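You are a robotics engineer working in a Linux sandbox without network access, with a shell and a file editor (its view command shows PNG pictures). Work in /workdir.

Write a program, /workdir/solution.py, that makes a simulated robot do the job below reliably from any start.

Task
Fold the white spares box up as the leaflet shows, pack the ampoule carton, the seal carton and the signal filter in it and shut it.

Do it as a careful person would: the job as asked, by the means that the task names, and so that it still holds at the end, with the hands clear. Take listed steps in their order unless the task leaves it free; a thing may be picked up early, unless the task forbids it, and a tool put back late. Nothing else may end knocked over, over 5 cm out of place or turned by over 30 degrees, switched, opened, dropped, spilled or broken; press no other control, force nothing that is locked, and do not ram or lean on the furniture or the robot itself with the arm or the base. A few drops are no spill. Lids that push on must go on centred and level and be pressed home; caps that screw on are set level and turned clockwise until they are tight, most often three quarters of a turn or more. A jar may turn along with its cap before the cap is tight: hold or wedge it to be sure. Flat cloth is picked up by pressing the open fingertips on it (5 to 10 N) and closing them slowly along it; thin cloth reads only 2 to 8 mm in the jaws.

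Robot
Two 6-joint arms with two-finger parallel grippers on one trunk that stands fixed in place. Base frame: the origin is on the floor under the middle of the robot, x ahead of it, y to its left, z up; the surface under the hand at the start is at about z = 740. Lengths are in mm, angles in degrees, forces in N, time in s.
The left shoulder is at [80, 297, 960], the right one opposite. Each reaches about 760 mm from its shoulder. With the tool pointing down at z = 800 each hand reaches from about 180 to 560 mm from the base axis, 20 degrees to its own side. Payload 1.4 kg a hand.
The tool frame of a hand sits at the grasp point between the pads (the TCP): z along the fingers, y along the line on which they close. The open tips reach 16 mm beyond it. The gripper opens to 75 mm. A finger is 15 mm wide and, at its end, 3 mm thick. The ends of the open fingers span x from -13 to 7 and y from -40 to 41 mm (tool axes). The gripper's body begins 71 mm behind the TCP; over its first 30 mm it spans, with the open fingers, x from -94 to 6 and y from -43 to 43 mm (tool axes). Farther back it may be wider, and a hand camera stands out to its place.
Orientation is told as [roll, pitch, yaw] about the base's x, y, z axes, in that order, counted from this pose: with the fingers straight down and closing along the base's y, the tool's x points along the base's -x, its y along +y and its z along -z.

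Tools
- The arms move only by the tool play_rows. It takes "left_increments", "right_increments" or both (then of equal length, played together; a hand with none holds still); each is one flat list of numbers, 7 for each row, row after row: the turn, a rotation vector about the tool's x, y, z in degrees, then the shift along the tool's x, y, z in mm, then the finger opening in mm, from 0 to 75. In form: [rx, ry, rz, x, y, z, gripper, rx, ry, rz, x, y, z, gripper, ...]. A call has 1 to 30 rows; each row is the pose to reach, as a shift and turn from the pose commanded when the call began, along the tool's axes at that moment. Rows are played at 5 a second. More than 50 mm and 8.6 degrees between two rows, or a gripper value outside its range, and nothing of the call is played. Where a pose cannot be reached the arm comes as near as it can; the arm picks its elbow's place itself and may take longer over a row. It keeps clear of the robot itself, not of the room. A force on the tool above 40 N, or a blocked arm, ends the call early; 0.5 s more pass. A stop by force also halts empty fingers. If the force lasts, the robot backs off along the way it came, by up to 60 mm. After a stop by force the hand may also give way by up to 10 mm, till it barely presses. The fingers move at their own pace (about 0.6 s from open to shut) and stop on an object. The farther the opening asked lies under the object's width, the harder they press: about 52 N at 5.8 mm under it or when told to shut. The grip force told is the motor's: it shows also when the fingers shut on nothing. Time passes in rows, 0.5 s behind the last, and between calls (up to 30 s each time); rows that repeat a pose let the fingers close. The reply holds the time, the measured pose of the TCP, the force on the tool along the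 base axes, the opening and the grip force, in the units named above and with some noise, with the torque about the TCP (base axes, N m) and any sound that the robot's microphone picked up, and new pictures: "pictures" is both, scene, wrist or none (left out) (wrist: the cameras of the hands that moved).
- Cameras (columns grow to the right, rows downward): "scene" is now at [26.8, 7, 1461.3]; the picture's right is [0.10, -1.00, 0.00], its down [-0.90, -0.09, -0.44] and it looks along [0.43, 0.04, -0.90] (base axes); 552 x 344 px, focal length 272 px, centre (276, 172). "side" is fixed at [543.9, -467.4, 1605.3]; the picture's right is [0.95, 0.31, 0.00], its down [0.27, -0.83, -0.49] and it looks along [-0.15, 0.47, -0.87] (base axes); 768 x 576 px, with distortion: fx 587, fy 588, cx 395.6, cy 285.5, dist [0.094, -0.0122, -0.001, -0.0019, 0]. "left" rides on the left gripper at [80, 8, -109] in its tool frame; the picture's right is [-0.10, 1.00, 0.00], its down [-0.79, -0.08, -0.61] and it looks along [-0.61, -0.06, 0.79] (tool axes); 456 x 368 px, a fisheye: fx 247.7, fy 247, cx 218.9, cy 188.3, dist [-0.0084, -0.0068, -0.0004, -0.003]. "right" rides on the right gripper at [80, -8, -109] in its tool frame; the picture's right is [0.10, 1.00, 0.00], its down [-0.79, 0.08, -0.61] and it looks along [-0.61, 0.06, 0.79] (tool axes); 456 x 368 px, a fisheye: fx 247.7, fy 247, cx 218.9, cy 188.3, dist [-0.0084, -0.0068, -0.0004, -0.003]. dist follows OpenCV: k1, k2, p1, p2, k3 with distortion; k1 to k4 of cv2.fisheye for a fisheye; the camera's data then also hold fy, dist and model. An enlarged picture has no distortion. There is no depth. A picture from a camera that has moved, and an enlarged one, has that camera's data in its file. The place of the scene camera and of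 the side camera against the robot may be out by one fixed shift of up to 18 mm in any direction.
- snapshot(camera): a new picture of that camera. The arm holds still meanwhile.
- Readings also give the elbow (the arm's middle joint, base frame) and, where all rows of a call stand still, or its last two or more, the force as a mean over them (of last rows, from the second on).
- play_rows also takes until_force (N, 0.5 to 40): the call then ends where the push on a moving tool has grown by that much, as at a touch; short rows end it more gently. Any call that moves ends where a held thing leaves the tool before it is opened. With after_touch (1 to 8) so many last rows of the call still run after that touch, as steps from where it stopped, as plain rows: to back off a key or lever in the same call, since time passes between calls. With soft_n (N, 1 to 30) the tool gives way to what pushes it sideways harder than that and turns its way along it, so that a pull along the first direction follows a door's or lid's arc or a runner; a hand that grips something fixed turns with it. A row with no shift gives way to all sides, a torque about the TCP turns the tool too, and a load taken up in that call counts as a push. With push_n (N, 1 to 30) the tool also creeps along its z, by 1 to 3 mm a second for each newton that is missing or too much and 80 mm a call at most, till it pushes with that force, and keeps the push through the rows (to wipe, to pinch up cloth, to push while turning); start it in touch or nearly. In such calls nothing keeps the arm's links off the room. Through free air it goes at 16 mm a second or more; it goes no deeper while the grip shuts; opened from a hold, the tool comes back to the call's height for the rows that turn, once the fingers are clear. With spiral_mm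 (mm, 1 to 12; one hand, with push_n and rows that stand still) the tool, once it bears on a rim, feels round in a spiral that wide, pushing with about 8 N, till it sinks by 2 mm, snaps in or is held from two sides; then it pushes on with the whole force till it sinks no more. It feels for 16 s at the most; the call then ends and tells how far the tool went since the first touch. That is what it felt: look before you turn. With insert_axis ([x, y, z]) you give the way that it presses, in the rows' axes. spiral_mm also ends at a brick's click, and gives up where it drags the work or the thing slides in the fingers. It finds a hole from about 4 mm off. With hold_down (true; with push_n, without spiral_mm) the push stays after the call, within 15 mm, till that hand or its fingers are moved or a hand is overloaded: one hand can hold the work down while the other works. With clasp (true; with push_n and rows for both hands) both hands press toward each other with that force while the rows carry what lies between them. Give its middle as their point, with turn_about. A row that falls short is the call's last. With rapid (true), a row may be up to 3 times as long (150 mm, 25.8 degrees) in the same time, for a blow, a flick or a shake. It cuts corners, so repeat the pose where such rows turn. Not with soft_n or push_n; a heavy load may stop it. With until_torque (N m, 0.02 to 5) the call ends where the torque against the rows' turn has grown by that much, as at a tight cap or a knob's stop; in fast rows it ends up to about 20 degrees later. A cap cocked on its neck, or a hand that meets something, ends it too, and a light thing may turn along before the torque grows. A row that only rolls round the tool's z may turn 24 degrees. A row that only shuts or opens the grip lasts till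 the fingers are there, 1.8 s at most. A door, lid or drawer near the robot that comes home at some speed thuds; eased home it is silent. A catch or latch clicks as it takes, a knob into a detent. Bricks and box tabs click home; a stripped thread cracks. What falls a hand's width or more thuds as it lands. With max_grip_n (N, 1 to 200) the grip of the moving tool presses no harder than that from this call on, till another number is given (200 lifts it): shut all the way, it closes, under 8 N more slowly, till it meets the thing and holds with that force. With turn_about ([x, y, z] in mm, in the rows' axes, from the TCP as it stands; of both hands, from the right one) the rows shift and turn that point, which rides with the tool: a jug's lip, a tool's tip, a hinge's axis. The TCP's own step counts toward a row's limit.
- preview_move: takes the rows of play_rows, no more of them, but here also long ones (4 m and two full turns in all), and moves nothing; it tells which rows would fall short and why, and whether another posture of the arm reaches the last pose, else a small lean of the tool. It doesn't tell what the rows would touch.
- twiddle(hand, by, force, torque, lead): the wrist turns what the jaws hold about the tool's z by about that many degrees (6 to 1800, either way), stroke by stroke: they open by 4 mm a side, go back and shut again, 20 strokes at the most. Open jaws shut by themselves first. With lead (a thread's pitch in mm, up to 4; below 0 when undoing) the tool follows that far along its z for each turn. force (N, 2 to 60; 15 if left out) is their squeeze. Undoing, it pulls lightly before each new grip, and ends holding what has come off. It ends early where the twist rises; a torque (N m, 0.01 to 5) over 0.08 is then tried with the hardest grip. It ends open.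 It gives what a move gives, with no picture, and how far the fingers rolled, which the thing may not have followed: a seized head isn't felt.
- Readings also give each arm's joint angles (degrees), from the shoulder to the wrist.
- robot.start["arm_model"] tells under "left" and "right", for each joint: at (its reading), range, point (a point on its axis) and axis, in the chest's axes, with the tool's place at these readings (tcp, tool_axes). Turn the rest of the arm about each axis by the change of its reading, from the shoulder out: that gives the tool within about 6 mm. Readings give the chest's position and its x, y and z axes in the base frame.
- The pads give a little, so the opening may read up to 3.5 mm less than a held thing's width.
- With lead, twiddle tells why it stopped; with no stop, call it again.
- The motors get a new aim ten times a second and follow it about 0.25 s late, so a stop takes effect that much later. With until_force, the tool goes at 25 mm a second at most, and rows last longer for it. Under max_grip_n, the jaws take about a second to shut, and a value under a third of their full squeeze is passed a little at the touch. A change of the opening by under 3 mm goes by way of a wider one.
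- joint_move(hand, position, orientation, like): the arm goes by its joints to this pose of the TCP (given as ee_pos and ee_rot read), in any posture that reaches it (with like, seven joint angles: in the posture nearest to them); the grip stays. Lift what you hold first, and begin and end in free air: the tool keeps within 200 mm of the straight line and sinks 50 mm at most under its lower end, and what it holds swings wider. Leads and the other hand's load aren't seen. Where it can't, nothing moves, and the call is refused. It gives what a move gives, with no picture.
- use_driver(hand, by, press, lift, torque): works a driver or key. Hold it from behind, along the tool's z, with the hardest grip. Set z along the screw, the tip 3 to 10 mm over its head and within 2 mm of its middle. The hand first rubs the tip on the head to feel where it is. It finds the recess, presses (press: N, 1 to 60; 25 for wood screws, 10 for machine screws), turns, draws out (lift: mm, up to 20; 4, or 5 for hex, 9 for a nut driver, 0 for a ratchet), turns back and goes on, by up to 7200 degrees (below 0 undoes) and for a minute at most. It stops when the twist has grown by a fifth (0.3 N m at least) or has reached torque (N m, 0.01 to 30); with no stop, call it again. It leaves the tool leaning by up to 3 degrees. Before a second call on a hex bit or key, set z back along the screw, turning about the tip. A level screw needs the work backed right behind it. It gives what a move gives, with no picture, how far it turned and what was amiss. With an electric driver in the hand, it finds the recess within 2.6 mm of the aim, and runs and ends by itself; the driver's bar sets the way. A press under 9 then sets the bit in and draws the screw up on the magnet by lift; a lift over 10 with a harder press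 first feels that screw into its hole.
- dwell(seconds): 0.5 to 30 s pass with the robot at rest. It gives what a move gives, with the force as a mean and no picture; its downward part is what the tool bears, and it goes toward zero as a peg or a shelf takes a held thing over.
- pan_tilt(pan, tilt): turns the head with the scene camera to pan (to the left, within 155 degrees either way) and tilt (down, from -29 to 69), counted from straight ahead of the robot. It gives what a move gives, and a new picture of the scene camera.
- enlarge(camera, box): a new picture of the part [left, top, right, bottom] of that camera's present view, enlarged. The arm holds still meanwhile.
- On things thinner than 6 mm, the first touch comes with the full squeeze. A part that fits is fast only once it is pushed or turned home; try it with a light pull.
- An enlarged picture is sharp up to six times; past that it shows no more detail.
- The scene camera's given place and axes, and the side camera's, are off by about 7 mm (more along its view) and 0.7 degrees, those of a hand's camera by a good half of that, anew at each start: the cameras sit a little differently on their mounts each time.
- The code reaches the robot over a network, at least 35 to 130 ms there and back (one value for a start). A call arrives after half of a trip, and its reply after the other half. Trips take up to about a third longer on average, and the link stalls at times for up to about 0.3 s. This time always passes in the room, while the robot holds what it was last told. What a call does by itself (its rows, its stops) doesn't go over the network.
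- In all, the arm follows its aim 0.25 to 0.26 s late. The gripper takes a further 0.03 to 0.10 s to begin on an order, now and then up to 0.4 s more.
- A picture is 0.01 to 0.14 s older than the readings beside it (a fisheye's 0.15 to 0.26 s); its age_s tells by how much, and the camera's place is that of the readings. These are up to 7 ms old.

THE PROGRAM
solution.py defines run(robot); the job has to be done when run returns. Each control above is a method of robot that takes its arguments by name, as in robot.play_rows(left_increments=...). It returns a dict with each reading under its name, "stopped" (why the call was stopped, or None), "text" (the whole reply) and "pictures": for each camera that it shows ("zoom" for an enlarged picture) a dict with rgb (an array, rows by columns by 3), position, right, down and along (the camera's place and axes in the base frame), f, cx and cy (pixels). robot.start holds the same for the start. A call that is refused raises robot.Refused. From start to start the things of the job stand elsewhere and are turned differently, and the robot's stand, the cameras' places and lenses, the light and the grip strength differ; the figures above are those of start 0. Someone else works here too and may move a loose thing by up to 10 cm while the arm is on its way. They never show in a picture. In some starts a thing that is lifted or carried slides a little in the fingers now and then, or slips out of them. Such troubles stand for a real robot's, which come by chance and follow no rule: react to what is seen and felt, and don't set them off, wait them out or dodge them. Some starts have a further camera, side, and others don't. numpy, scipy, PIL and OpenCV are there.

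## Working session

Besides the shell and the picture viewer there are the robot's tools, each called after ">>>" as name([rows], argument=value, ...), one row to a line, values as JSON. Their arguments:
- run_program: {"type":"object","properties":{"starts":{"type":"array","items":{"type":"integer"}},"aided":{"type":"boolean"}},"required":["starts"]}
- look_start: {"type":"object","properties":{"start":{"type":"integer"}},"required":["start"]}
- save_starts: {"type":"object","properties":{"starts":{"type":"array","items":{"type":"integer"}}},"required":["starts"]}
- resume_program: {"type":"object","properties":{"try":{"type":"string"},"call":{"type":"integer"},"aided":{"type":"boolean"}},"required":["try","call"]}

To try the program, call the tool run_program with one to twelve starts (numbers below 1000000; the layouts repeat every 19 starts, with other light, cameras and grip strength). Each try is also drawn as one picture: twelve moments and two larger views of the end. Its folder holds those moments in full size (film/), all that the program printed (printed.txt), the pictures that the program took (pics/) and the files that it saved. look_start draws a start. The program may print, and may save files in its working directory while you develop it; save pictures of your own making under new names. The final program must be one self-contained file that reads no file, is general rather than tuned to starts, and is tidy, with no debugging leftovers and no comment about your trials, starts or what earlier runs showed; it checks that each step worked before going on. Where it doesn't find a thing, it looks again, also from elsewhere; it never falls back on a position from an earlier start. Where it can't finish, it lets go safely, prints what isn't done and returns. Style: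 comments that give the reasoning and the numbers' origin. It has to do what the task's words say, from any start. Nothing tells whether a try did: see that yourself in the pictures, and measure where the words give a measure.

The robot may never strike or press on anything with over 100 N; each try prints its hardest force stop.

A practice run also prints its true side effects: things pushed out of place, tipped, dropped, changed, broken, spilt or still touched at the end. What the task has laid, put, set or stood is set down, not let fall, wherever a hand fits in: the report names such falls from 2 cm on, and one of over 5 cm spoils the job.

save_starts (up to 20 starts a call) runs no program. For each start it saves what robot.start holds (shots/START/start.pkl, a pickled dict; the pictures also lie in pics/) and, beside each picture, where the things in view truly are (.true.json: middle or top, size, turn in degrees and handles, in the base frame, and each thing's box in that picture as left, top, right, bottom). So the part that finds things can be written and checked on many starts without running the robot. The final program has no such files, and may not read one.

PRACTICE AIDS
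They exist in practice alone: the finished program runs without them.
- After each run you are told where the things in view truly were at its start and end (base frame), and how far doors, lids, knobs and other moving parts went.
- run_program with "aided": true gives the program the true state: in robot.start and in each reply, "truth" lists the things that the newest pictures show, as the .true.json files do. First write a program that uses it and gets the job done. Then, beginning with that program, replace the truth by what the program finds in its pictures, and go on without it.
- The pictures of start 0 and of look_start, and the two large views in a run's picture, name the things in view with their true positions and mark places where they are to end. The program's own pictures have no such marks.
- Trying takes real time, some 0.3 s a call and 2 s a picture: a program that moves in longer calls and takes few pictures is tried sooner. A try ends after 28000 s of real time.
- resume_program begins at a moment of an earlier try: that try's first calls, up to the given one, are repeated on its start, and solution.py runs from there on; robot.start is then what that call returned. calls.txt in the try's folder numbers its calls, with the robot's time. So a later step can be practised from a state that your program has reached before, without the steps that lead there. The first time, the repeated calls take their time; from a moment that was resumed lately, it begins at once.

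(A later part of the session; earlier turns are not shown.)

```bash
cd /workdir && cat src/arm.py
```

```text
# ---------------------------------------------------------------- the arms
JOINTS = [0, 1, 3, 4, 5, 6]                         # the third of the seven readings is no joint
STIFFNESS = np.array([80.0, 80, 80, 12, 10, 10])    # N m/rad, from pressing on the table: command against reading
FLEX = np.array([0.03, 0.03, 0.05, 0.45, 0.5, 0.45])  # degrees per N m that a joint bends without its motor reading it
TIP = np.array([0.0, 0.0, 16.0])                    # the fingers' end, in the tool frame
# What is unknown of an arm, and by how much: joint zeros, further flex under its own weight, shift and turn of its
# foot, shift and turn of its camera.
UNKNOWN = np.array([1, 1.5, 1, 4, 4, 4] + [0.01, 0.05, 0.1, 0.3, 0.4, 0.01] + [25, 25, 10, 0.5, 1.2, 1] + [4] * 3 + [0.5] * 3)
WORK = np.array([370.0, 0.0, TABLE])                # the foot's turn is counted about the middle of the work


@dataclass
class Pose:
    """Where a hand truly is to be, and the force that it is to exert there at the tool point `at`."""
    p: np.ndarray
    R: np.ndarray
    gap: float
    push: np.ndarray = field(default_factory=lambda: np.zeros(3))
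    at: np.ndarray = field(default_factory=lambda: TIP)

    def but(self, **changes):
        return replace(self, **changes)

    def raised(self, height):
        return replace(self, p=self.p + height * UP, push=np.zeros(3))

    def toward(self, other, t):
        """Part of the way to another pose. The fingers go at once: they take small steps badly."""
        return Pose(self.p + t * (other.p - self.p), rv(t * to_rv(other.R @ self.R.T)) @ self.R, other.gap,
                    self.push + t * (other.push - self.push), self.at + t * (other.at - self.at))


def touching(point, R, gap, at=TIP, push=(0, 0, 0)):
    """The pose that has the tool point `at` on this point."""
    at = np.array(at, float)
    return Pose(point - R @ at, R, gap, np.array(push, float), at)


def finger_points(gap, side):
    """Corners of one finger in the tool frame: 3 mm thick at its end, widening toward the gripper's body."""
    return np.array([(x, side * (gap / 2 + y), z) for x, y, z in [
        (6, 0, 16), (6, 3.5, 16), (-7, 0, 16), (-7, 3.5, 16), (6, 0, -70), (6, 24, -70), (-94, 0, -60), (-94, 22, -70)]])


def block(xs, ys, zs):
    return np.array([(x, y, z) for x in xs for y in ys for z in zs], float)


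BODY = block((6, -94), (-63, 63), (-71, -160))      # as wide as the robot's own guard takes it to be
JAWS = block((6, -70), (-57, 57), (-20, -71))       # likewise
LENS = block((65, 95), (-23, 23), (-94, -124))
HAND = np.r_[BODY, JAWS, LENS]
PLATFORM = block((-200, 165), (-400, 400), (840,))      # the top of the robot's platform, from where its guard stops a hand


class Arm:
    """One arm: its kinematics, its errors as the hand camera shows them, its readings and its aim."""

    def __init__(self, name, start):
        model, chest = start['arm_model'][name], np.array(start['chest position'])
        self.name, self.side = name, 1 if name == 'left' else -1
        self.q0, self.limits = np.array(model['at'])[JOINTS], np.array(model['range'])[JOINTS]
        self.points = np.array(model['point'])[JOINTS] + chest
        self.axes = np.array([unit(model['axis'][j]) for j in JOINTS])
        self.p0, self.R0 = model['tcp'] + chest, Rot.from_matrix(np.array(model['tool_axes']).T).as_matrix()
        self.skew = [np.cross(np.eye(3), axis) for axis in self.axes]
        # The arm lies in an upright plane; there its links are complex numbers (outward + i upward), the hand pointing down.
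        centre = self.points[5] + self.axes[5] * ((self.points[4] - self.points[5]) @ self.axes[5])
        plane = np.cross(self.axes[1], UP) + 1j * UP
        self.wrist, self.shoulder = (centre - self.p0) @ self.R0, (self.points[1] - self.points[0]) @ plane
        self.links = np.diff(np.r_[self.points[1:4], [centre]] @ plane) * [1, 1, -1j / np.exp(1j * np.angle(self.R0[:, 2] @ plane))]
        self.sense = np.sign([self.axes[0] @ UP, 1, 1, 1, self.axes[4] @ plane.real, self.axes[5] @ self.R0[:, 2]])
        self.zero = np.zeros(6)
        self.zero = self.q0 - self.solve(self.p0, self.R0)[0]
        self.error = np.zeros(len(UNKNOWN))
        self.read(start)
        self.sent = self.told                       # the commanded pose, in the robot's own reckoning
        self.goal, self.trim, self.in_step = Pose(self.p, self.R, 75), np.zeros(3), False
        view = View(start['pictures'][name])
        self.mount = (view.p - self.told[0]) @ self.told[1], self.told[1].T @ view.R

    def chain(self, q):
        """The tool's place and axes, and each joint's point and axis, at these joint angles."""
        R, t, points, axes = np.eye(3), np.zeros(3), [], []
        for K, axis, point, d in zip(self.skew, self.axes, self.points, np.radians(q - self.q0)):
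            points.append(R @ point + t)
            axes.append(R @ axis)
            Q = np.eye(3) + np.sin(d) * K + (1 - np.cos(d)) * K @ K
            t, R = t + R @ (point - Q @ point), R @ Q
        return R @ self.p0 + t, R @ self.R0, np.array(points), np.array(axes)

    def solve(self, p, R):
        """Joint angles for a pose, and by how much (mm) the wrist is within the reach of upper arm and forearm."""
        upper, fore, last = self.links
        wrist = p + R @ self.wrist - self.points[0]
        bearing = np.arctan2(wrist[1], wrist[0])
        out, across = np.array([np.cos(bearing), np.sin(bearing), 0]), np.array([-np.sin(bearing), np.cos(bearing), 0])
        pitch = np.arctan2(-R[:, 2] @ out, -R[2, 2])
        span = wrist @ out + 1j * wrist[2] - self.shoulder - last * np.exp(-1j * pitch)
        inner = np.arccos(np.clip((abs(span) ** 2 - abs(upper) ** 2 - abs(fore) ** 2) / (2 * abs(upper * fore)), -1, 1))
        elbow = inner + np.angle(fore / upper)
        shoulder = np.angle((upper + fore * np.exp(-1j * elbow)) / span)
        hinge = np.sin(pitch) * UP - np.cos(pitch) * out
        q = [bearing, shoulder, elbow, pitch - shoulder - elbow, np.arcsin(R[:, 2] @ across), np.arctan2(-hinge @ R[:, 1], hinge @ R[:, 0])]
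        return self.sense * np.degrees(q) + self.zero, abs(upper) + abs(fore) - abs(span)

    def torques(self, q, force, at):
        """What a force on the tool point `at` does to the joints, and what the arm's own weight does (N m)."""
        p, R, points, axes = self.chain(q)
        masses = [(1, (points[1] + points[2]) / 2, 15), (2, (points[2] + points[3]) / 2, 12), (3, points[4], 6),
                  (5, p + R @ [-30, 0, -100], 9)]   # last joint that bears it, place, weight in N: rough guesses do
        weight = sum(-cross(axes, place - points)[:, 2] * newtons * (np.arange(6) <= last) for last, place, newtons in masses)
        return cross(axes, p + R @ at - points) @ force / 1000, weight / 1000

    def truly(self, q, load, weight, error):
        """The tool's true pose at these readings."""
        p, R, _, _ = self.chain(q + error[:6] + error[6:12] * weight + FLEX * (weight + load))
        turn = rv(error[15:18])
        return WORK + turn @ (p - WORK) + error[12:15], turn @ R

    def camera(self, p, R, error):
        return p + R @ (self.mount[0] + error[18:21]), R @ rv(error[21:24]) @ self.mount[1]

    def joints(self, pose):
        """The joint command that brings about a pose and its push, and the reach that is left."""
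        turn = rv(self.error[15:18])
        p = WORK + turn.T @ (pose.p - WORK - self.error[12:15])
        q, spare = self.solve(p, turn.T @ pose.R)
        load, weight = self.torques(q, -pose.push, pose.at)
        return q - self.error[:6] - self.error[6:12] * weight - FLEX * (weight + load) - np.degrees(load / STIFFNESS), spare

    def command(self, pose):
        """The pose to ask for, in the robot's own reckoning."""
        q = np.clip(self.joints(pose.but(p=pose.p + self.trim))[0], *(self.limits + [2, -2]).T)
        return Pose(*self.chain(q)[:2], pose.gap)

    def eased(self, pose):
        """High up or far out the hand cannot point straight down. This leans it outward, as far as it must."""
        axis = unit(np.cross(pose.p - self.points[0], UP))
        for lean in range(0, 40, 4):
            leaning = pose.but(R=rv(lean * axis) @ pose.R)
            q, spare = self.joints(leaning)
            if q[3] < self.limits[3, 1] - 6 and spare > 5:
                return leaning
        return pose

    def read(self, reply):
        key = self.name + '_'
        self.told = np.array(reply[key + 'ee_pos']), Rot.from_euler('xyz', reply[key + 'ee_rot'], degrees=True).as_matrix() @ DOWN
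        self.q = self.solve(*self.told)[0]
        self.force, self.gap, self.grip = np.array(reply[key + 'contact_force']), reply[key + 'finger_gap'], reply[key + 'grasp_force']
        self.load, self.weight = self.torques(self.q, self.force, np.zeros(3))
        self.load += self.chain(self.q)[3] @ reply[key + 'ft_torque']
        self.p, self.R = self.truly(self.q, self.load, self.weight, self.error)

    def point(self, at):
        return self.p + np.asarray(at, float) @ self.R.T

    def calibrate(self, sightings):
        """Fit the arm's errors to where its camera truly was: (joints, weight, place, axes, information) each."""
        # The model is good to about half a millimetre and 0.15 degrees, however good a picture is.
        floor = np.diag([0.5] * 3 + [0.15] * 3) ** 2
        scales = [np.linalg.cholesky(np.linalg.inv(np.linalg.inv(s[4] + 1e-3 * np.eye(6)) / 4 + floor)).T for s in sightings]

        def misses(error):
            out = [error / UNKNOWN]
            for (q, weight, p, R, _), scale in zip(sightings, scales):
                p1, R1 = self.camera(*self.truly(q, 0, weight, error), error)
                out.append(scale @ np.r_[p - p1, to_rv(R @ R1.T)])
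            return np.concatenate(out)

        result = least_squares(misses, self.error, loss='soft_l1', f_scale=2, x_scale=UNKNOWN, ftol=1e-3)
        self.error = result.x
        self.p, self.R = self.truly(self.q, self.load, self.weight, self.error)
        self.goal = Pose(self.p, self.R, self.goal.gap)
        return np.sqrt(np.mean(result.fun[len(UNKNOWN):].reshape(-1, 6) ** 2, 1))

    def park(self):
        """Beside the table's near corner, out of the scene camera's view of it."""
        return Pose(np.array([250.0, 520 * self.side, 930]), DOWN, self.goal.gap)


class Rig:
    """The robot, moved by true poses."""

    def __init__(self, robot):
        self.robot, self.clicks = robot, 0
        self.arms = [Arm(name, robot.start) for name in ('left', 'right')]

    def call(self, control, **arguments):
        try:
            reply = getattr(self.robot, control)(**arguments)
        except self.robot.Refused as refusal:
            raise Trouble('%s was refused: %s' % (control, refusal))
        self.clicks += sum(line.count('click') for line in reply['text'].splitlines() if line.startswith('heard'))
        if 'clock' in reply:
            for arm in self.arms:
                arm.read(reply)
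        return reply

    def other(self, arm):
        return self.arms[arm is self.arms[0]]

    def play(self, paths, **options):
        """Play a row for each pose, of one arm or of both together. Tells whether the rows ran to their end."""
        count = max(map(len, paths.values()))
        ahead = {arm: [arm.command(pose) for pose in path + path[-1:] * (count - len(path))] for arm, path in paths.items()}
        for arm, path in paths.items():
            arm.goal = path[-1]
        slips = 0
        while all(ahead.values()):
            ahead = self.in_rows(ahead)
            arguments, played = {}, 30
            for arm, rows in ahead.items():
                p, R = arm.sent
                arguments[arm.name + '_increments'] = [float(x) for row in rows[:30] for x in (*to_rv(R.T @ row.R), *(row.p - p) @ R, row.gap)]
                arm.sent = rows[:30][-1].p, rows[:30][-1].R
            reply = self.call('play_rows', **arguments, **options)
            if reply['stopped'] or 'out of reach' in reply['text']:
                short = max(np.linalg.norm(arm.sent[0] - arm.told[0]) for arm in ahead)
                upset = self.arms if reply['stopped'] else list(ahead)      # a stop also takes the other hand's push away
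                for arm in upset:
                    arm.sent, arm.in_step = arm.told, False
                # Card that only brushes both pads counts as held, and its going stops the call. The rest is then played on.
                slip = re.search(r'row (\d+).*left the tool', reply['text'])
                if slip and slips < 4:
                    played, slips, count = int(slip[1]) - 1, slips + 1, len(rows)
                    ahead = {arm: ahead.get(arm) or [arm.command(arm.goal)] * count for arm in self.arms}
                elif reply['stopped'] or short > 12:
                    for arm in upset:
                        arm.goal = Pose(arm.p, arm.R, arm.goal.gap)
                    return False
            ahead = {arm: rows[played:] for arm, rows in ahead.items()}
        return True

    @staticmethod
    def in_rows(commands):
        """The same commands with more between them where need be: a row may be 50 mm and 8.6 degrees long."""
        rows = {arm: [] for arm in commands}
        for step in zip(*commands.values()):
            starts = [rows[arm][-1] if rows[arm] else Pose(*arm.sent, 0) for arm in commands]
            parts = 1 + int(max(max(np.linalg.norm(b.p - a.p) / 49, np.linalg.norm(to_rv(b.R @ a.R.T)) / 8.5) for a, b in zip(starts, step)))
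            for arm, a, b in zip(commands, starts, step):
                rows[arm] += [a.toward(b, (k + 1) / parts) for k in range(parts)]
        return rows

    @staticmethod
    def line(start, *poses, speed=120, spin=40):
        """Rows, five a second, that go through these poses at this speed (mm/s) and spin (degrees/s)."""
        rows = []
        for a, b in zip((start,) + poses, poses):
            count = int(max(np.linalg.norm(b.p - a.p) / speed, np.linalg.norm(to_rv(b.R @ a.R.T)) / spin) * 5 - 1e-6) + 1
            rows += [a.toward(b, (k + 1) / count) for k in range(count)]
        return rows

    def go(self, arm, *poses, speed=120, spin=40, **options):
        return self.play({arm: self.line(arm.goal, *poses, speed=speed, spin=spin)}, **options)

    def must(self, arm, *poses, **options):
        if not self.go(arm, *poses, **options):
            raise Trouble('the %s hand was stopped on its way' % arm.name)

    def together(self, goals, speed, spin=15):
        """Both hands, each to its pose, so that they arrive at the same time."""
        count = max(len(self.line(arm.goal, pose, speed=speed, spin=spin)) for arm, pose in goals.items())
        if not self.play({arm: [arm.goal.toward(pose, (k + 1) / count) for k in range(count)] for arm, pose in goals.items()}):
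            raise Trouble('the hands were stopped on their way')

    def insist(self, goals):
        """The same, and then lower the aims till the hands are as low as they should be, with up to 14 N more."""
        for _ in range(5):
            self.together(goals, 30)
            high = {arm: (arm.point(pose.at) - pose.p - pose.R @ pose.at)[2] for arm, pose in goals.items()}
            if max(high.values()) < 2.5:
                break
            for arm in goals:
                arm.trim[2] = max(arm.trim[2] - np.clip(high[arm], -4, 10), -30)

    def settle(self, arm):
        """Friction leaves the hand a millimetre or three short; aim that much farther from now on."""
        arm.trim = arm.trim + np.clip(arm.goal.p - arm.p, -4, 4)

    def travel(self, arm, pose, height):
        """Up to a clear height, across, and down to a pose in free air."""
        arm.trim = np.zeros(3)
        start, end = [arm.eased(end.raised(max(0, height - end.p[2]))) for end in (arm.goal, pose)]
        rows = self.line(arm.goal, start, speed=200)
        if not arm.in_step:     # after a stop the commanded pose is unknown, and only a joint move sets it anew
            self.play({arm: rows})
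            log('  resync', arm.name, arm.sent[0] - arm.told[0])  # DEV
            arm.sent, rows = arm.told, []
            with suppress(Trouble):
                self.call('joint_move', hand=arm.name, position=arm.told[0].tolist(), like=np.insert(arm.q, 2, 0).tolist(),
                          orientation=Rot.from_matrix(arm.told[1] @ DOWN).as_euler('xyz', degrees=True).tolist())
                arm.in_step = True
        # The hand turns as its joints would, so that the wrist never has to pass its stop.
        (q0, _), (q1, _) = arm.joints(start), arm.joints(end)
        ways = [arm.eased(start.toward(end, t).but(R=arm.truly(q0 + t * (q1 - q0), 0, 0, arm.error)[1])) for t in (0.25, 0.5, 0.75)]
        rows += self.line(start, *ways, end, speed=230, spin=42) + self.line(end, pose, speed=200)
        if not self.play({arm: rows}):
            raise Trouble('the %s hand was stopped on its way' % arm.name)

    def cover(self, view, arm, margin):
        """Mark what an arm hides in a view."""
        for side in (-1, 1):
            view.hide(arm.point(finger_points(arm.gap, side)), margin)
        view.hide(arm.point(block((6, -30, -94), (-46, 46), (-71, -100))), margin)
        if np.linalg.norm(view.p - arm.point(arm.mount[0])) > 30:
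            view.hide(arm.point(np.r_[LENS, block((0, -75), (-30, 30), (-100, -200))]), margin)
            points = arm.chain(arm.q)[2]
            for a, b in zip(points[1:4], points[2:5]):
                view.hide(np.r_[a + block(*[(-50, 50)] * 3), b + block(*[(-50, 50)] * 3)], margin)

    def hand_view(self, arm, doubt, margin=5):
        """A picture of a hand's camera, placed by the calibrated arm."""
        view = View(self.call('snapshot', camera=arm.name)['pictures'][arm.name], doubt)
        view.p, view.R = arm.camera(arm.p, arm.R, arm.error)
        return self.covered(view, margin)

    def covered(self, view, margin):
        if view.fisheye is None:
            view.hide(PLATFORM, 4)
        for arm in self.arms:
            self.cover(view, arm, margin)
        return view

    def rest(self):
        self.call('dwell', seconds=0.5)     # a fisheye's picture is up to a quarter of a second old
```

```bash
cd /workdir && cat src/job.py src/move.py
```

```text
# ---------------------------------------------------------------- seeing where things are
# Wrist roll (toward the other arm), lean to the side, lean ahead, height: wide turns make each joint's zero show.
SURVEY_POSES = [(0, 0, 0, 170), (-35, -22, 12, 110), (-70, 15, -15, 90), (-105, -20, 0, 130), (-135, 18, 15, 80),
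                (-90, 25, 18, 60), (-60, -28, -12, 60), (-20, 26, -10, 110), (20, -25, 0, 70), (55, 20, 14, 90),
                (70, -15, -15, 120), (10, 0, 18, 50)]


class Sight:
    """What the robot knows of the box and what is around it, and how it looks."""

    def __init__(self, robot):
        self.rig = Rig(robot)
        self.box = self.around = self.scene = None
        self.scene_error = np.zeros(3), np.eye(3)
        self.items = {}
        self.wary = 0       # more room (mm) that the hands ask for after a step has gone wrong

    # -- room for the hands
    def room(self, arm, pose):
        """By how much (mm) a pose is within the arm's reach and clear of the platform and the leaflet."""
        q, spare = arm.joints(pose)
        slack = np.minimum(q - arm.limits[:, 0], arm.limits[:, 1] - q).min()
        p, R = arm.chain(q)[:2]
        points = p + HAND @ R.T
        platform = np.maximum(points[:, 0] - PLATFORM[-1, 0], points[:, 2] - PLATFORM[-1, 2]).min()
        foot = np.linalg.norm(points[:, :2] - arm.points[0, :2], axis=1).min() - 70
        tips = np.array([[0, side * (pose.gap / 2 + 3), 16] for side in (-1, 1)])
        leaflet = self.around.off_leaflet(pose.p + np.r_[HAND, tips] @ pose.R.T)
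        room = min(spare - 10, 3 * slack, platform - 6, foot, leaflet)      # a degree of a joint is worth about 3 mm
        if pose.push[2] < 0:    # there must be table under a push, and the wrist counts as blocked from 3 N m on
            room = min(room, self.around.on_table(pose.p + pose.R @ pose.at), 20 * (3 - abs(arm.torques(q, pose.push, pose.at)[0][3])))
        return room

    def top_between(self, a, b, but=None):
        """The height that a fingertip must keep between two places. Beyond 65 mm aside only the hand's body can strike."""
        if self.box is None:
            return TABLE + 50
        points = np.vstack([self.box.edges()] + [item.outline() for name, item in self.items.items() if name != but])
        way, offset = (b - a)[:2], (points - a)[:, :2]
        aside = np.linalg.norm(offset - np.clip(offset @ way / (way @ way + 1), 0, 1)[:, None] * way, axis=1)
        return max(TABLE, (points[:, 2] - np.interp(aside, [65, 75, 130, 140], [0, 55, 55, 300])).max())

    def fly(self, arm, pose):
        """An empty hand, over everything, to a pose in free air."""
        self.rig.travel(arm, pose, max(self.top_between(arm.goal.p, pose.p) + 50, TABLE + 100))

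    def park(self, *arms):
        for arm in arms or self.rig.arms:
            if not arm.in_step or np.linalg.norm(arm.goal.p - arm.park().p) > 1:
                self.fly(arm, arm.park())

    def watch(self, arm, point):
        """Stand a hand aside, with its camera looking at a point where the other hand is to work."""
        R = tool_axes([0.25, -arm.side, -0.6], UP)
        poses = [Pose(np.array([x, point[1] + arm.side * aside, TABLE + 170]), R, 75) for aside in (340, 300) for x in (300, 340)]
        pose = next((pose for pose in poses if self.room(arm, pose) > 5), arm.park())
        if np.linalg.norm(pose.p - arm.goal.p) > 30:
            self.fly(arm, pose)

    # -- the first look round
    def scene_view(self, point=None, width=0):
        """A picture of the scene camera, or one enlarged to this width (mm) around a point."""
        if point is None:
            view = View(self.rig.call('snapshot', camera='scene')['pictures']['scene'], (2, 0.15))
        else:
            middle, half = self.scene.project(point), np.array([0.5, 0.33]) * width * self.scene.f / np.linalg.norm(point - self.scene.p)
            size = self.scene.rgb.shape[1::-1]
            corners = np.r_[middle - half, middle + half].clip(0, size * 2).astype(int).tolist()
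            view = View(self.rig.call('enlarge', camera='scene', box=corners)['pictures']['zoom'], (2, 0.15))
        view.p, view.R = view.p + self.scene_error[0], self.scene_error[1] @ view.R
        return self.rig.covered(view, 3)

    def survey(self):
        """Find the blank, the table and the leaflet. The blank, whose size is known, sets the scene camera right."""
        self.park()
        for pan, tilt in ((0, 62), (0, 55), (12, 60), (-12, 60)):
            self.rig.call('pan_tilt', pan=pan, tilt=tilt)
            self.scene = view = self.scene_view()
            p, R, view.doubt = view.p, view.R, (12, 0.7)
            box = find_blank(view)
            if box is not None:
                with suppress(Trouble):
                    self.around, self.box = Surroundings(view, box), box
                    self.scene_error = view.p - p, view.R @ R.T
                    log('survey', box.o, box.yaw, 'leaflet', self.around.foot, 'edge', self.around.table[:, 0, 0].min(), T())  # DEV
                    return
        raise Trouble('the blank and the leaflet were not found')

    def sighting(self, arm, roll, aside, ahead, height, spread):
        """Where the hand's camera truly is in one pose, by a picture of the flat blank. None if that cannot be told."""
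        outline = self.box.edges()[EDGE_BEYOND < 0][::3]
        R = rv([arm.side * aside, ahead, 0]) @ rv([0, 0, arm.side * roll]) @ DOWN
        choices = [Pose(np.array([x, arm.side * y, TABLE + height]), R, 0) for x in (270, 310, 350, 390) for y in range(-120, 301, 60)]

        def in_view(pose):
            p, axes = arm.camera(pose.p, pose.R, arm.error)
            d = (outline - p) @ axes
            return np.sum((abs(d[:, 0]) < 0.9 * d[:, 2]) & (abs(d[:, 1] + 0.15 * d[:, 2]) < 0.6 * d[:, 2]))

        pose = next((pose for pose in sorted(choices, key=in_view, reverse=True) if self.room(arm, pose) > 15), None)
        if pose is None:
            return None
        self.rig.travel(arm, pose, TABLE + 60)
        self.rig.rest()
        view = self.rig.hand_view(arm, (25, 4), margin=10)
        with suppress(ValueError):      # no edge in view
            aim(view, self.box, spread)
            information, _ = fit([view], self.box, reaches=(20, 14, 10, 6, 4, 3, 2, 2))
            shown, due = support(view, self.box, reach=0.5)
            if due > 80 and shown > 0.85 * due:
                return arm.q, arm.weight, view.p, view.R, information

    def calibrate(self, arm):
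        """Learn an arm's errors. That holds only if the blank lay still meanwhile."""
        for _ in range(3):
            sightings, arm.error = [], np.zeros(len(UNKNOWN))
            for pose in SURVEY_POSES:
                sighting = self.sighting(arm, *pose, spread=6 if len(sightings) > 3 else 13)
                if sighting is not None:
                    sightings.append(sighting)
                    misses = arm.calibrate(sightings)
            log('cal', arm.name, len(sightings), misses, 't%.0f' % Count.clock, T())  # DEV
            self.park(arm)
            before = self.box
            self.search({})
            if self.box.distance(before) < 6 and len(sightings) >= 7:
                return
        raise Trouble('the %s arm could not be calibrated' % arm.name)

    # -- keeping track of the box
    def match(self, views, loose):
        """Fit the box to these views. It may have slid by 3 cm under the hands."""
        keep(self, views, loose)  # DEV
        box = likeliest(views, self.box, loose, 32, 6)
        folds = {name: 2 for name in NAMES[1:] if abs(box.angle[name]) > 3} | dict.fromkeys(loose, 6)
        _, error = fit(views, box, place=(4, 1.5), tilt=(0.8, 0.2), folds=folds, reaches=(7, 5, 3, 2, 2))
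        seen(box, views, error)  # DEV
        counts = [np.sum([support(view, box, only, 1) for view in views], 0) for only in (None, ~moving_with(loose))]
        if not any(due > 50 and shown > 0.5 * due for shown, due in counts):
            raise Trouble('the box is not where it was thought to be')
        self.box = box

    def look(self, arm, loose={}):
        """Bring the box's place and creases up to date, for the sake of one hand."""
        rig = self.rig
        rig.rest()
        # What error this arm has left is put on the box, so that it cancels when the hand reaches for it.
        self.match([rig.hand_view(arm, (0.3, 0.1)), rig.hand_view(rig.other(arm), (3, 0.5)), self.scene_view(self.box(0, 50, 30), 620)], loose)

    def search(self, loose):
        """Find the box anew, with the arms out of the way. Someone may have moved it by 10 cm."""
        view = self.scene_view()
        for _ in range(3):
            self.box = likeliest([view], self.box, loose, 120, 24)
            with suppress(Trouble):
                close = self.scene_view(self.box(0, 50, 30), 700)
                close.doubt = (0, 0)
                return self.match([close], loose)
        raise Trouble('the box was not found')

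    # -- finding the items
    def spot(self, arm, name):
        """An item as a hand's camera sees it, or None."""
        self.rig.rest()
        return self.note(find_item(self.rig.hand_view(arm, (0, 0)), name, self.around))

    def note(self, item):
        if item is not None:
            self.items[item.name] = item
            noted(item)  # DEV
        return item

    def locate(self, name):
        """Find an item: where it was, where the scene picture has its colour, then with each hand from several places."""
        self.park()
        known = [self.items.pop(name).p] if name in self.items else []
        for p in known + item_guesses(self.scene_view(), name, self.around):
            if self.note(find_item(self.scene_view(p, 260), name, self.around)):
                return self.items[name]
        for places in ([(250, 520)], [(230, 430), (350, 360), (230, 230), (350, 180), (230, 40)]):
            for arm in self.rig.arms:
                for x, y in places:
                    p = np.array([x, arm.side * y, TABLE + 190.0])
                    self.fly(arm, arm.eased(Pose(p, DOWN, 75).raised(max(0, self.top_between(p, p) + 50 - p[2]))))
                    if self.spot(arm, name):
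                        return self.items[name]
                self.park(arm)
        raise Trouble('the %s was not found' % name)


# ---------------------------------------------------------------- moving the box and the items about
HOME = (365.0, -70.0)       # of the base, with the lid to the left: here both hands reach both ends of the blank
SIDES = ['side-', 'side+']


class Mover(Sight):
    def withdraw(self, arm, back=8):
        """After a stop: open, draw back along the fingers, stand the hand upright and lift it."""
        arm.trim = np.zeros(3)
        drawn = Pose(arm.p - back * arm.R[:, 2], arm.R, min(75, arm.gap + 40))
        upright = Pose(drawn.p + 20 * UP, tool_axes(-UP, arm.R[:, 0]), drawn.gap)
        self.rig.go(arm, Pose(arm.p, arm.R, drawn.gap), drawn, upright, max_grip_n=200)
        self.rig.travel(arm, arm.goal.raised(50), 0)

    def stand_clear(self):
        """From wherever the hands are: let go and park them. One may be in the other's way, so each has two tries."""
        for arm in self.rig.arms * 2:
            if arm.p[2] < TABLE + 140 or not arm.in_step:
                with suppress(Trouble):
                    self.withdraw(arm, np.interp(-arm.R[2, 2], [cos(45), cos(20)], [130, 8]))
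        self.park()

    def attempt(self, action, done, loose={}, tries=4):
        """Repeat an action till it has worked. After trouble the hands stand clear and the box is found anew."""
        reason = 'it did not come out right'
        for failures in range(tries):
            if done():
                return
            self.wary = min(8 * failures, 16)
            try:
                action()
            except Trouble as trouble:
                reason = str(trouble)
                log('TROUBLE', reason, T())  # DEV
                self.stand_clear()
                self.search(loose)
        if not done():
            raise Trouble(reason)

    def press(self, arm, pose):
        """Set the fingertips down and then take up the pose's push."""
        self.fly(arm, pose.raised(15))
        self.rig.must(arm, *[pose.but(push=part * pose.push) for part in (0, 0, 0.3, 0.65, 1)], speed=60)

    def release(self, arm):
        self.rig.must(arm, arm.goal.raised(3), arm.goal.raised(90))

    def slide(self, arm, start, end):
        """Press on a thing and draw it along: the pads grip it better (0.55) than the table does (0.35)."""
        self.press(arm, start)
        drag = 0.35 * abs(start.push[2]) * unit(end.p - start.p)
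        self.rig.must(arm, start.but(push=start.push + drag), end.but(push=end.push + drag), end, speed=60)
        self.release(arm)

    def roomiest(self, poses, options, least=-np.inf, enough=30):
        """Of the options, the first whose poses have enough room, or else the one with most, and that room."""
        choice = None
        for option in options:
            room = enough
            for arm, pose in poses(*option):
                room = min(room, self.room(arm, pose))
                if room <= least:
                    break
            else:
                least, choice = room, option
                if room >= enough:
                    break
        return choice, least

    # -- the box
    def fits(self, box):
        """By how much (mm) the box would be on the table and clear of the leaflet and the loose items."""
        edges = box.edges()[::2]
        corners = [self.around.on_table(p) + 10 for p in box.footing()]
        return min(self.around.off_leaflet(edges), *corners, *[apart(edges, item.outline()) for item in self.items.values() if not self.packed(item)])

    def arrange(self, poses, options=((),), at_home=False):
        """Bring the box to where the hands have room for poses(box, *option), and return that option."""
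        for _ in range(4):
            option, room = self.roomiest(partial(poses, self.box), options)
            fine = room > self.wary and self.fits(self.box) > -5
            # Only a box with a side to hold it by can be turned.
            turnable, flip = any(self.box.angle[side] > 70 for side in SIDES), self.box.flip
            origin = Box(HOME[0], flip * HOME[1], 90 - 90 * flip, self.box.angle) if turnable else self.box
            if fine and (not at_home or self.box.distance(origin) < 45):
                return option
            moves = grid((90, 10), (90, 15), (15 * turnable, 7.5))
            costs = 0.08 * np.linalg.norm(moves * [1, 1, 4], axis=1)        # in mm of room; a degree is worth 4 mm
            score, target, enough = -np.inf, None, 15 + self.wary
            for cost, move in sorted(zip(costs, map(tuple, moves))):
                if score + cost >= enough:
                    break
                box = origin.moved(*move)
                room = min(enough, self.fits(box) + self.wary)
                if room > score + cost:
                    room = min(room, self.roomiest(partial(poses, box), options, score + cost, enough)[1])
                    if room > score + cost + 1e-6:
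                        score, target = room - cost, box
            log('arrange', option and [getattr(o, 'name', o) for o in option], 'fine', fine, 'fits %.0f' % self.fits(self.box), 'target', target.o[:2], target.yaw, 'score %.0f' % score)  # DEV
            if self.box.distance(target) < (30 if fine else 8):
                return option
            self.move_box(target)
        raise Trouble('the box could not be brought within reach')

    def move_box(self, target):
        """Draw the box to another place: by a side if one stands, else by pressing on the base."""
        def by_side(box, side, v, turned):
            return Pose(box(101.5 * np.sign(PANELS[side][1][0]), v, 38), tool_axes(-UP, turned * box.R[:, 1]), 45)

        def by_base(box, u):
            return touching(box(u, 40, CARD), DOWN, 75, push=-12 * UP)

        rig, ends = self.rig, (self.box, target)
        sides = [side for side in SIDES if self.box.angle[side] > 70]
        way, room = self.roomiest(lambda arm, *how: [(arm, by_side(box, *how).raised(up)) for box in ends for up in (0, 50)],
                                  list(product(rig.arms, sides, (20, -20), (-1, 1))))
        if room < -3:
            way, room = self.roomiest(lambda arm, u: [(arm, by_base(box, u)) for box in ends], list(product(rig.arms, (0, -40, 40))))
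        arm, *how = way
        log('move_box', arm.name, how, 'room %.0f' % room)  # DEV
        self.watch(rig.other(arm), max(ends, key=lambda box: -arm.side * box.o[1])(0, 20, 0))
        if len(how) == 1:
            self.slide(arm, *[by_base(box, *how).but(p=by_base(self.box, *how).p + box.o - self.box.o) for box in ends])
            target = self.box.moved(*(target.o - self.box.o)[:2], 0)
        else:
            self.fly(arm, by_side(self.box, *how).raised(50))
            self.look(arm)
            start, end = by_side(self.box, *how), by_side(target, *how)
            rig.must(arm, start, start.but(gap=0))
            rig.must(arm, end.but(gap=0).raised(2), end.but(gap=0), speed=80, spin=20)
            rig.must(arm, end, end, end.raised(70))
            target.angle[how[0]] = np.clip(target.angle[how[0]], 80, 91)      # the pads have drawn it upright
        self.box = target
        self.look(arm)

    # -- the items
    def packed(self, item, clear=-5):
        """Whether an item lies between the box's walls, this far from those that wings and flap come down along."""
        u, v, _ = self.box.local(item.outline()).T
        return self.box.angle['front'] > 70 and abs(u).max() < 100 - clear and -73 + clear < v.min() and v.max() < 83

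    def others(self, name):
        return [item.outline() for item in self.items.values() if item.name != name]

    @staticmethod
    def grip_of(item, turned, gap=75):
        """The hand over an item's middle, closing on its long sides, the tips 4 mm above what it lies on."""
        return Pose(item.p + 10 * UP, tool_axes(-UP, turned * np.array([cos(item.yaw), sin(item.yaw), 0])), gap)

    def draw_near(self, item):
        """An item that upright fingers have no room at is drawn to a better place by a leaning fingertip on its top."""
        def on_top(arm, tilt, p):
            out = unit((item.p - arm.points[0]) * [1, 1, 0])
            return touching(p + ITEM_HEIGHT / 2 * UP, tool_axes(sin(tilt) * out - cos(tilt) * UP, -out), 0, push=-7 * UP)

        (arm, tilt), room = self.roomiest(lambda arm, tilt: [(arm, on_top(arm, tilt, item.p).raised(up)) for up in (0, 40)],
                                          [(arm, tilt) for tilt in (*range(10, 50, 5), 0, -10, -20) for arm in self.rig.arms], enough=10)
        log('draw_near', item.name, arm.name, tilt, 'room %.0f' % room)  # DEV
        self.park(self.rig.other(arm))
        self.fly(arm, on_top(arm, tilt, item.p).but(gap=75).raised(40))
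        item = self.spot(arm, item.name) or item

        def merit(p):
            there = replace(item, p=p)
            swept = np.r_[item.outline(), there.outline()]
            clear = [apart(swept, thing) for thing in self.others(item.name) + [self.box.edges()]]
            reach = self.roomiest(lambda turned: [(arm, self.grip_of(there, turned).raised(60))], [(1,), (-1,)])[1]
            return (min(*clear, self.around.off_leaflet(there.outline()), 15) + min(reach, self.around.on_table(p) - 50, self.room(arm, on_top(arm, tilt, p)), 30)
                    - 0.03 * np.linalg.norm(p - item.p))

        goal = max((item.p + [dx - 40, dy, 0] for dx, dy in grid((160, 20), (160, 20))), key=merit)
        self.slide(arm, on_top(arm, tilt, item.p), on_top(arm, tilt, goal))
        self.items[item.name] = replace(item, p=goal)

    def transfer(self, name, places):
        """Take an item up and set it down at the first of these places that the hand has room for."""
        rig, item, width = self.rig, self.items[name], ITEMS[name][1]

        def at(thing):
            return lambda arm, turned: [(arm, self.grip_of(thing, turned).raised(up)) for up in (0, 60)]

        for _ in range(3):      # till the hand is over it: it may have been moved
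            grips = [way for way in product(rig.arms, (1, -1)) if self.roomiest(at(item), [way])[1] > 0]
            options = [(*way, place, turned) for place in places for way in grips for turned in (1, -1)]
            way, room = self.roomiest(lambda arm, first, place, second: at(item)(arm, first) + at(place)(arm, second), options, enough=6)
            if room < 0:
                return self.draw_near(item)
            arm, first, place, second = way
            self.park(rig.other(arm))
            self.fly(arm, self.grip_of(item, first).raised(60))
            before, item = item, self.spot(arm, name)
            if item is None:
                raise Trouble('the %s is not where it was' % name)
            item.yaw = before.yaw + (item.yaw - before.yaw + 90) % 180 - 90
            if np.linalg.norm(item.p - before.p) < 20 and abs(item.yaw - before.yaw) < 20:
                break
        free = all(apart(item.outline(48 - width / 2), thing) > 0 for thing in self.others(name)) and not self.packed(item)
        grip = self.grip_of(item, first, 75 if free else width + 22)
        rig.must(arm, grip.raised(25), grip.raised(12), speed=80)
        rig.settle(arm)
        rig.must(arm, grip, grip, speed=50)
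        rig.must(arm, grip.but(gap=0), grip.but(gap=0), max_grip_n=30)
        hand(self, 'grip ' + name, arm)  # DEV
        if not ITEM_HEIGHT - 5 < arm.gap < width + 5:
            raise Trouble('the %s was missed' % name)
        # It is carried no higher than it must be, lest it slip. The soft arm is told 2 mm too low, so that it touches down.
        held, down = arm.gap, self.grip_of(place, second, 0).raised(-2)
        height = self.top_between(grip.p, down.p, but=name) + 35
        try:
            rig.travel(arm, down.raised(12), height)
        except Trouble:     # it must not be let go up here
            place, down = item, grip.but(gap=0).raised(-2)
            rig.travel(arm, down.raised(12), height)
        if arm.gap < held - 8:
            raise Trouble('the %s slipped out' % name)
        rig.settle(arm)
        rig.must(arm, down, down, speed=40)
        hand(self, 'down ' + name, arm)  # DEV
        self.items[name] = place
        opened = down.but(gap=held + 10)
        rig.must(arm, opened, opened, opened.raised(60), opened.raised(65).but(gap=75), opened.raised(65).but(gap=75), max_grip_n=200)
        if self.spot(arm, name) is None:
            raise Trouble('the %s is not where it was put' % name)

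    def bring(self, name, places, done):
        """Move an item till done(item) holds. After trouble, a slip above all, it is looked for anew."""
        for _ in range(8):
            if done(self.items[name]):
                return
            try:
                self.transfer(name, places())
            except Trouble as trouble:
                log('TROUBLE', trouble, T())  # DEV
                self.stand_clear()
                self.search({})
                self.locate(name)
        if not done(self.items[name]):
            raise Trouble('the %s could not be moved' % name)

    def clear_table(self):
        """Lay the items aside that the blank or a hand would sweep over: from 255 mm before the base to 370 behind it."""
        def aside(item):
            v = self.box.flip * item.outline()[:, 1] - HOME[1]
            return v.max() < -255 or v.min() > 370

        def places(name):
            item = self.items[name]
            spots = [Item(name, np.array([x, np.sign(item.p[1] - self.box.o[1]) * y, item.p[2]]), yaw)
                     for x in range(280, 481, 25) for y in range(375, 526, 30) for yaw in (0, 90)]
            spots = [spot for spot in spots if aside(replace(spot, p=spot.p * [1, 0.96, 1])) and self.around.on_table(spot.p) > 60
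                     and min(apart(spot.outline(20), thing) for thing in self.others(name) + [self.box.edges()]) > 20]
            return sorted(spots, key=lambda spot: np.linalg.norm(spot.p - item.p) + np.linalg.norm(spot.p[:2] - [350, spot.p[1]]))

        for name in ITEMS:
            self.locate(name)
        for name in sorted(ITEMS, key=lambda name: self.items[name].p[0]):      # a far one is drawn through the near ones' places
            self.bring(name, partial(places, name), aside)
```

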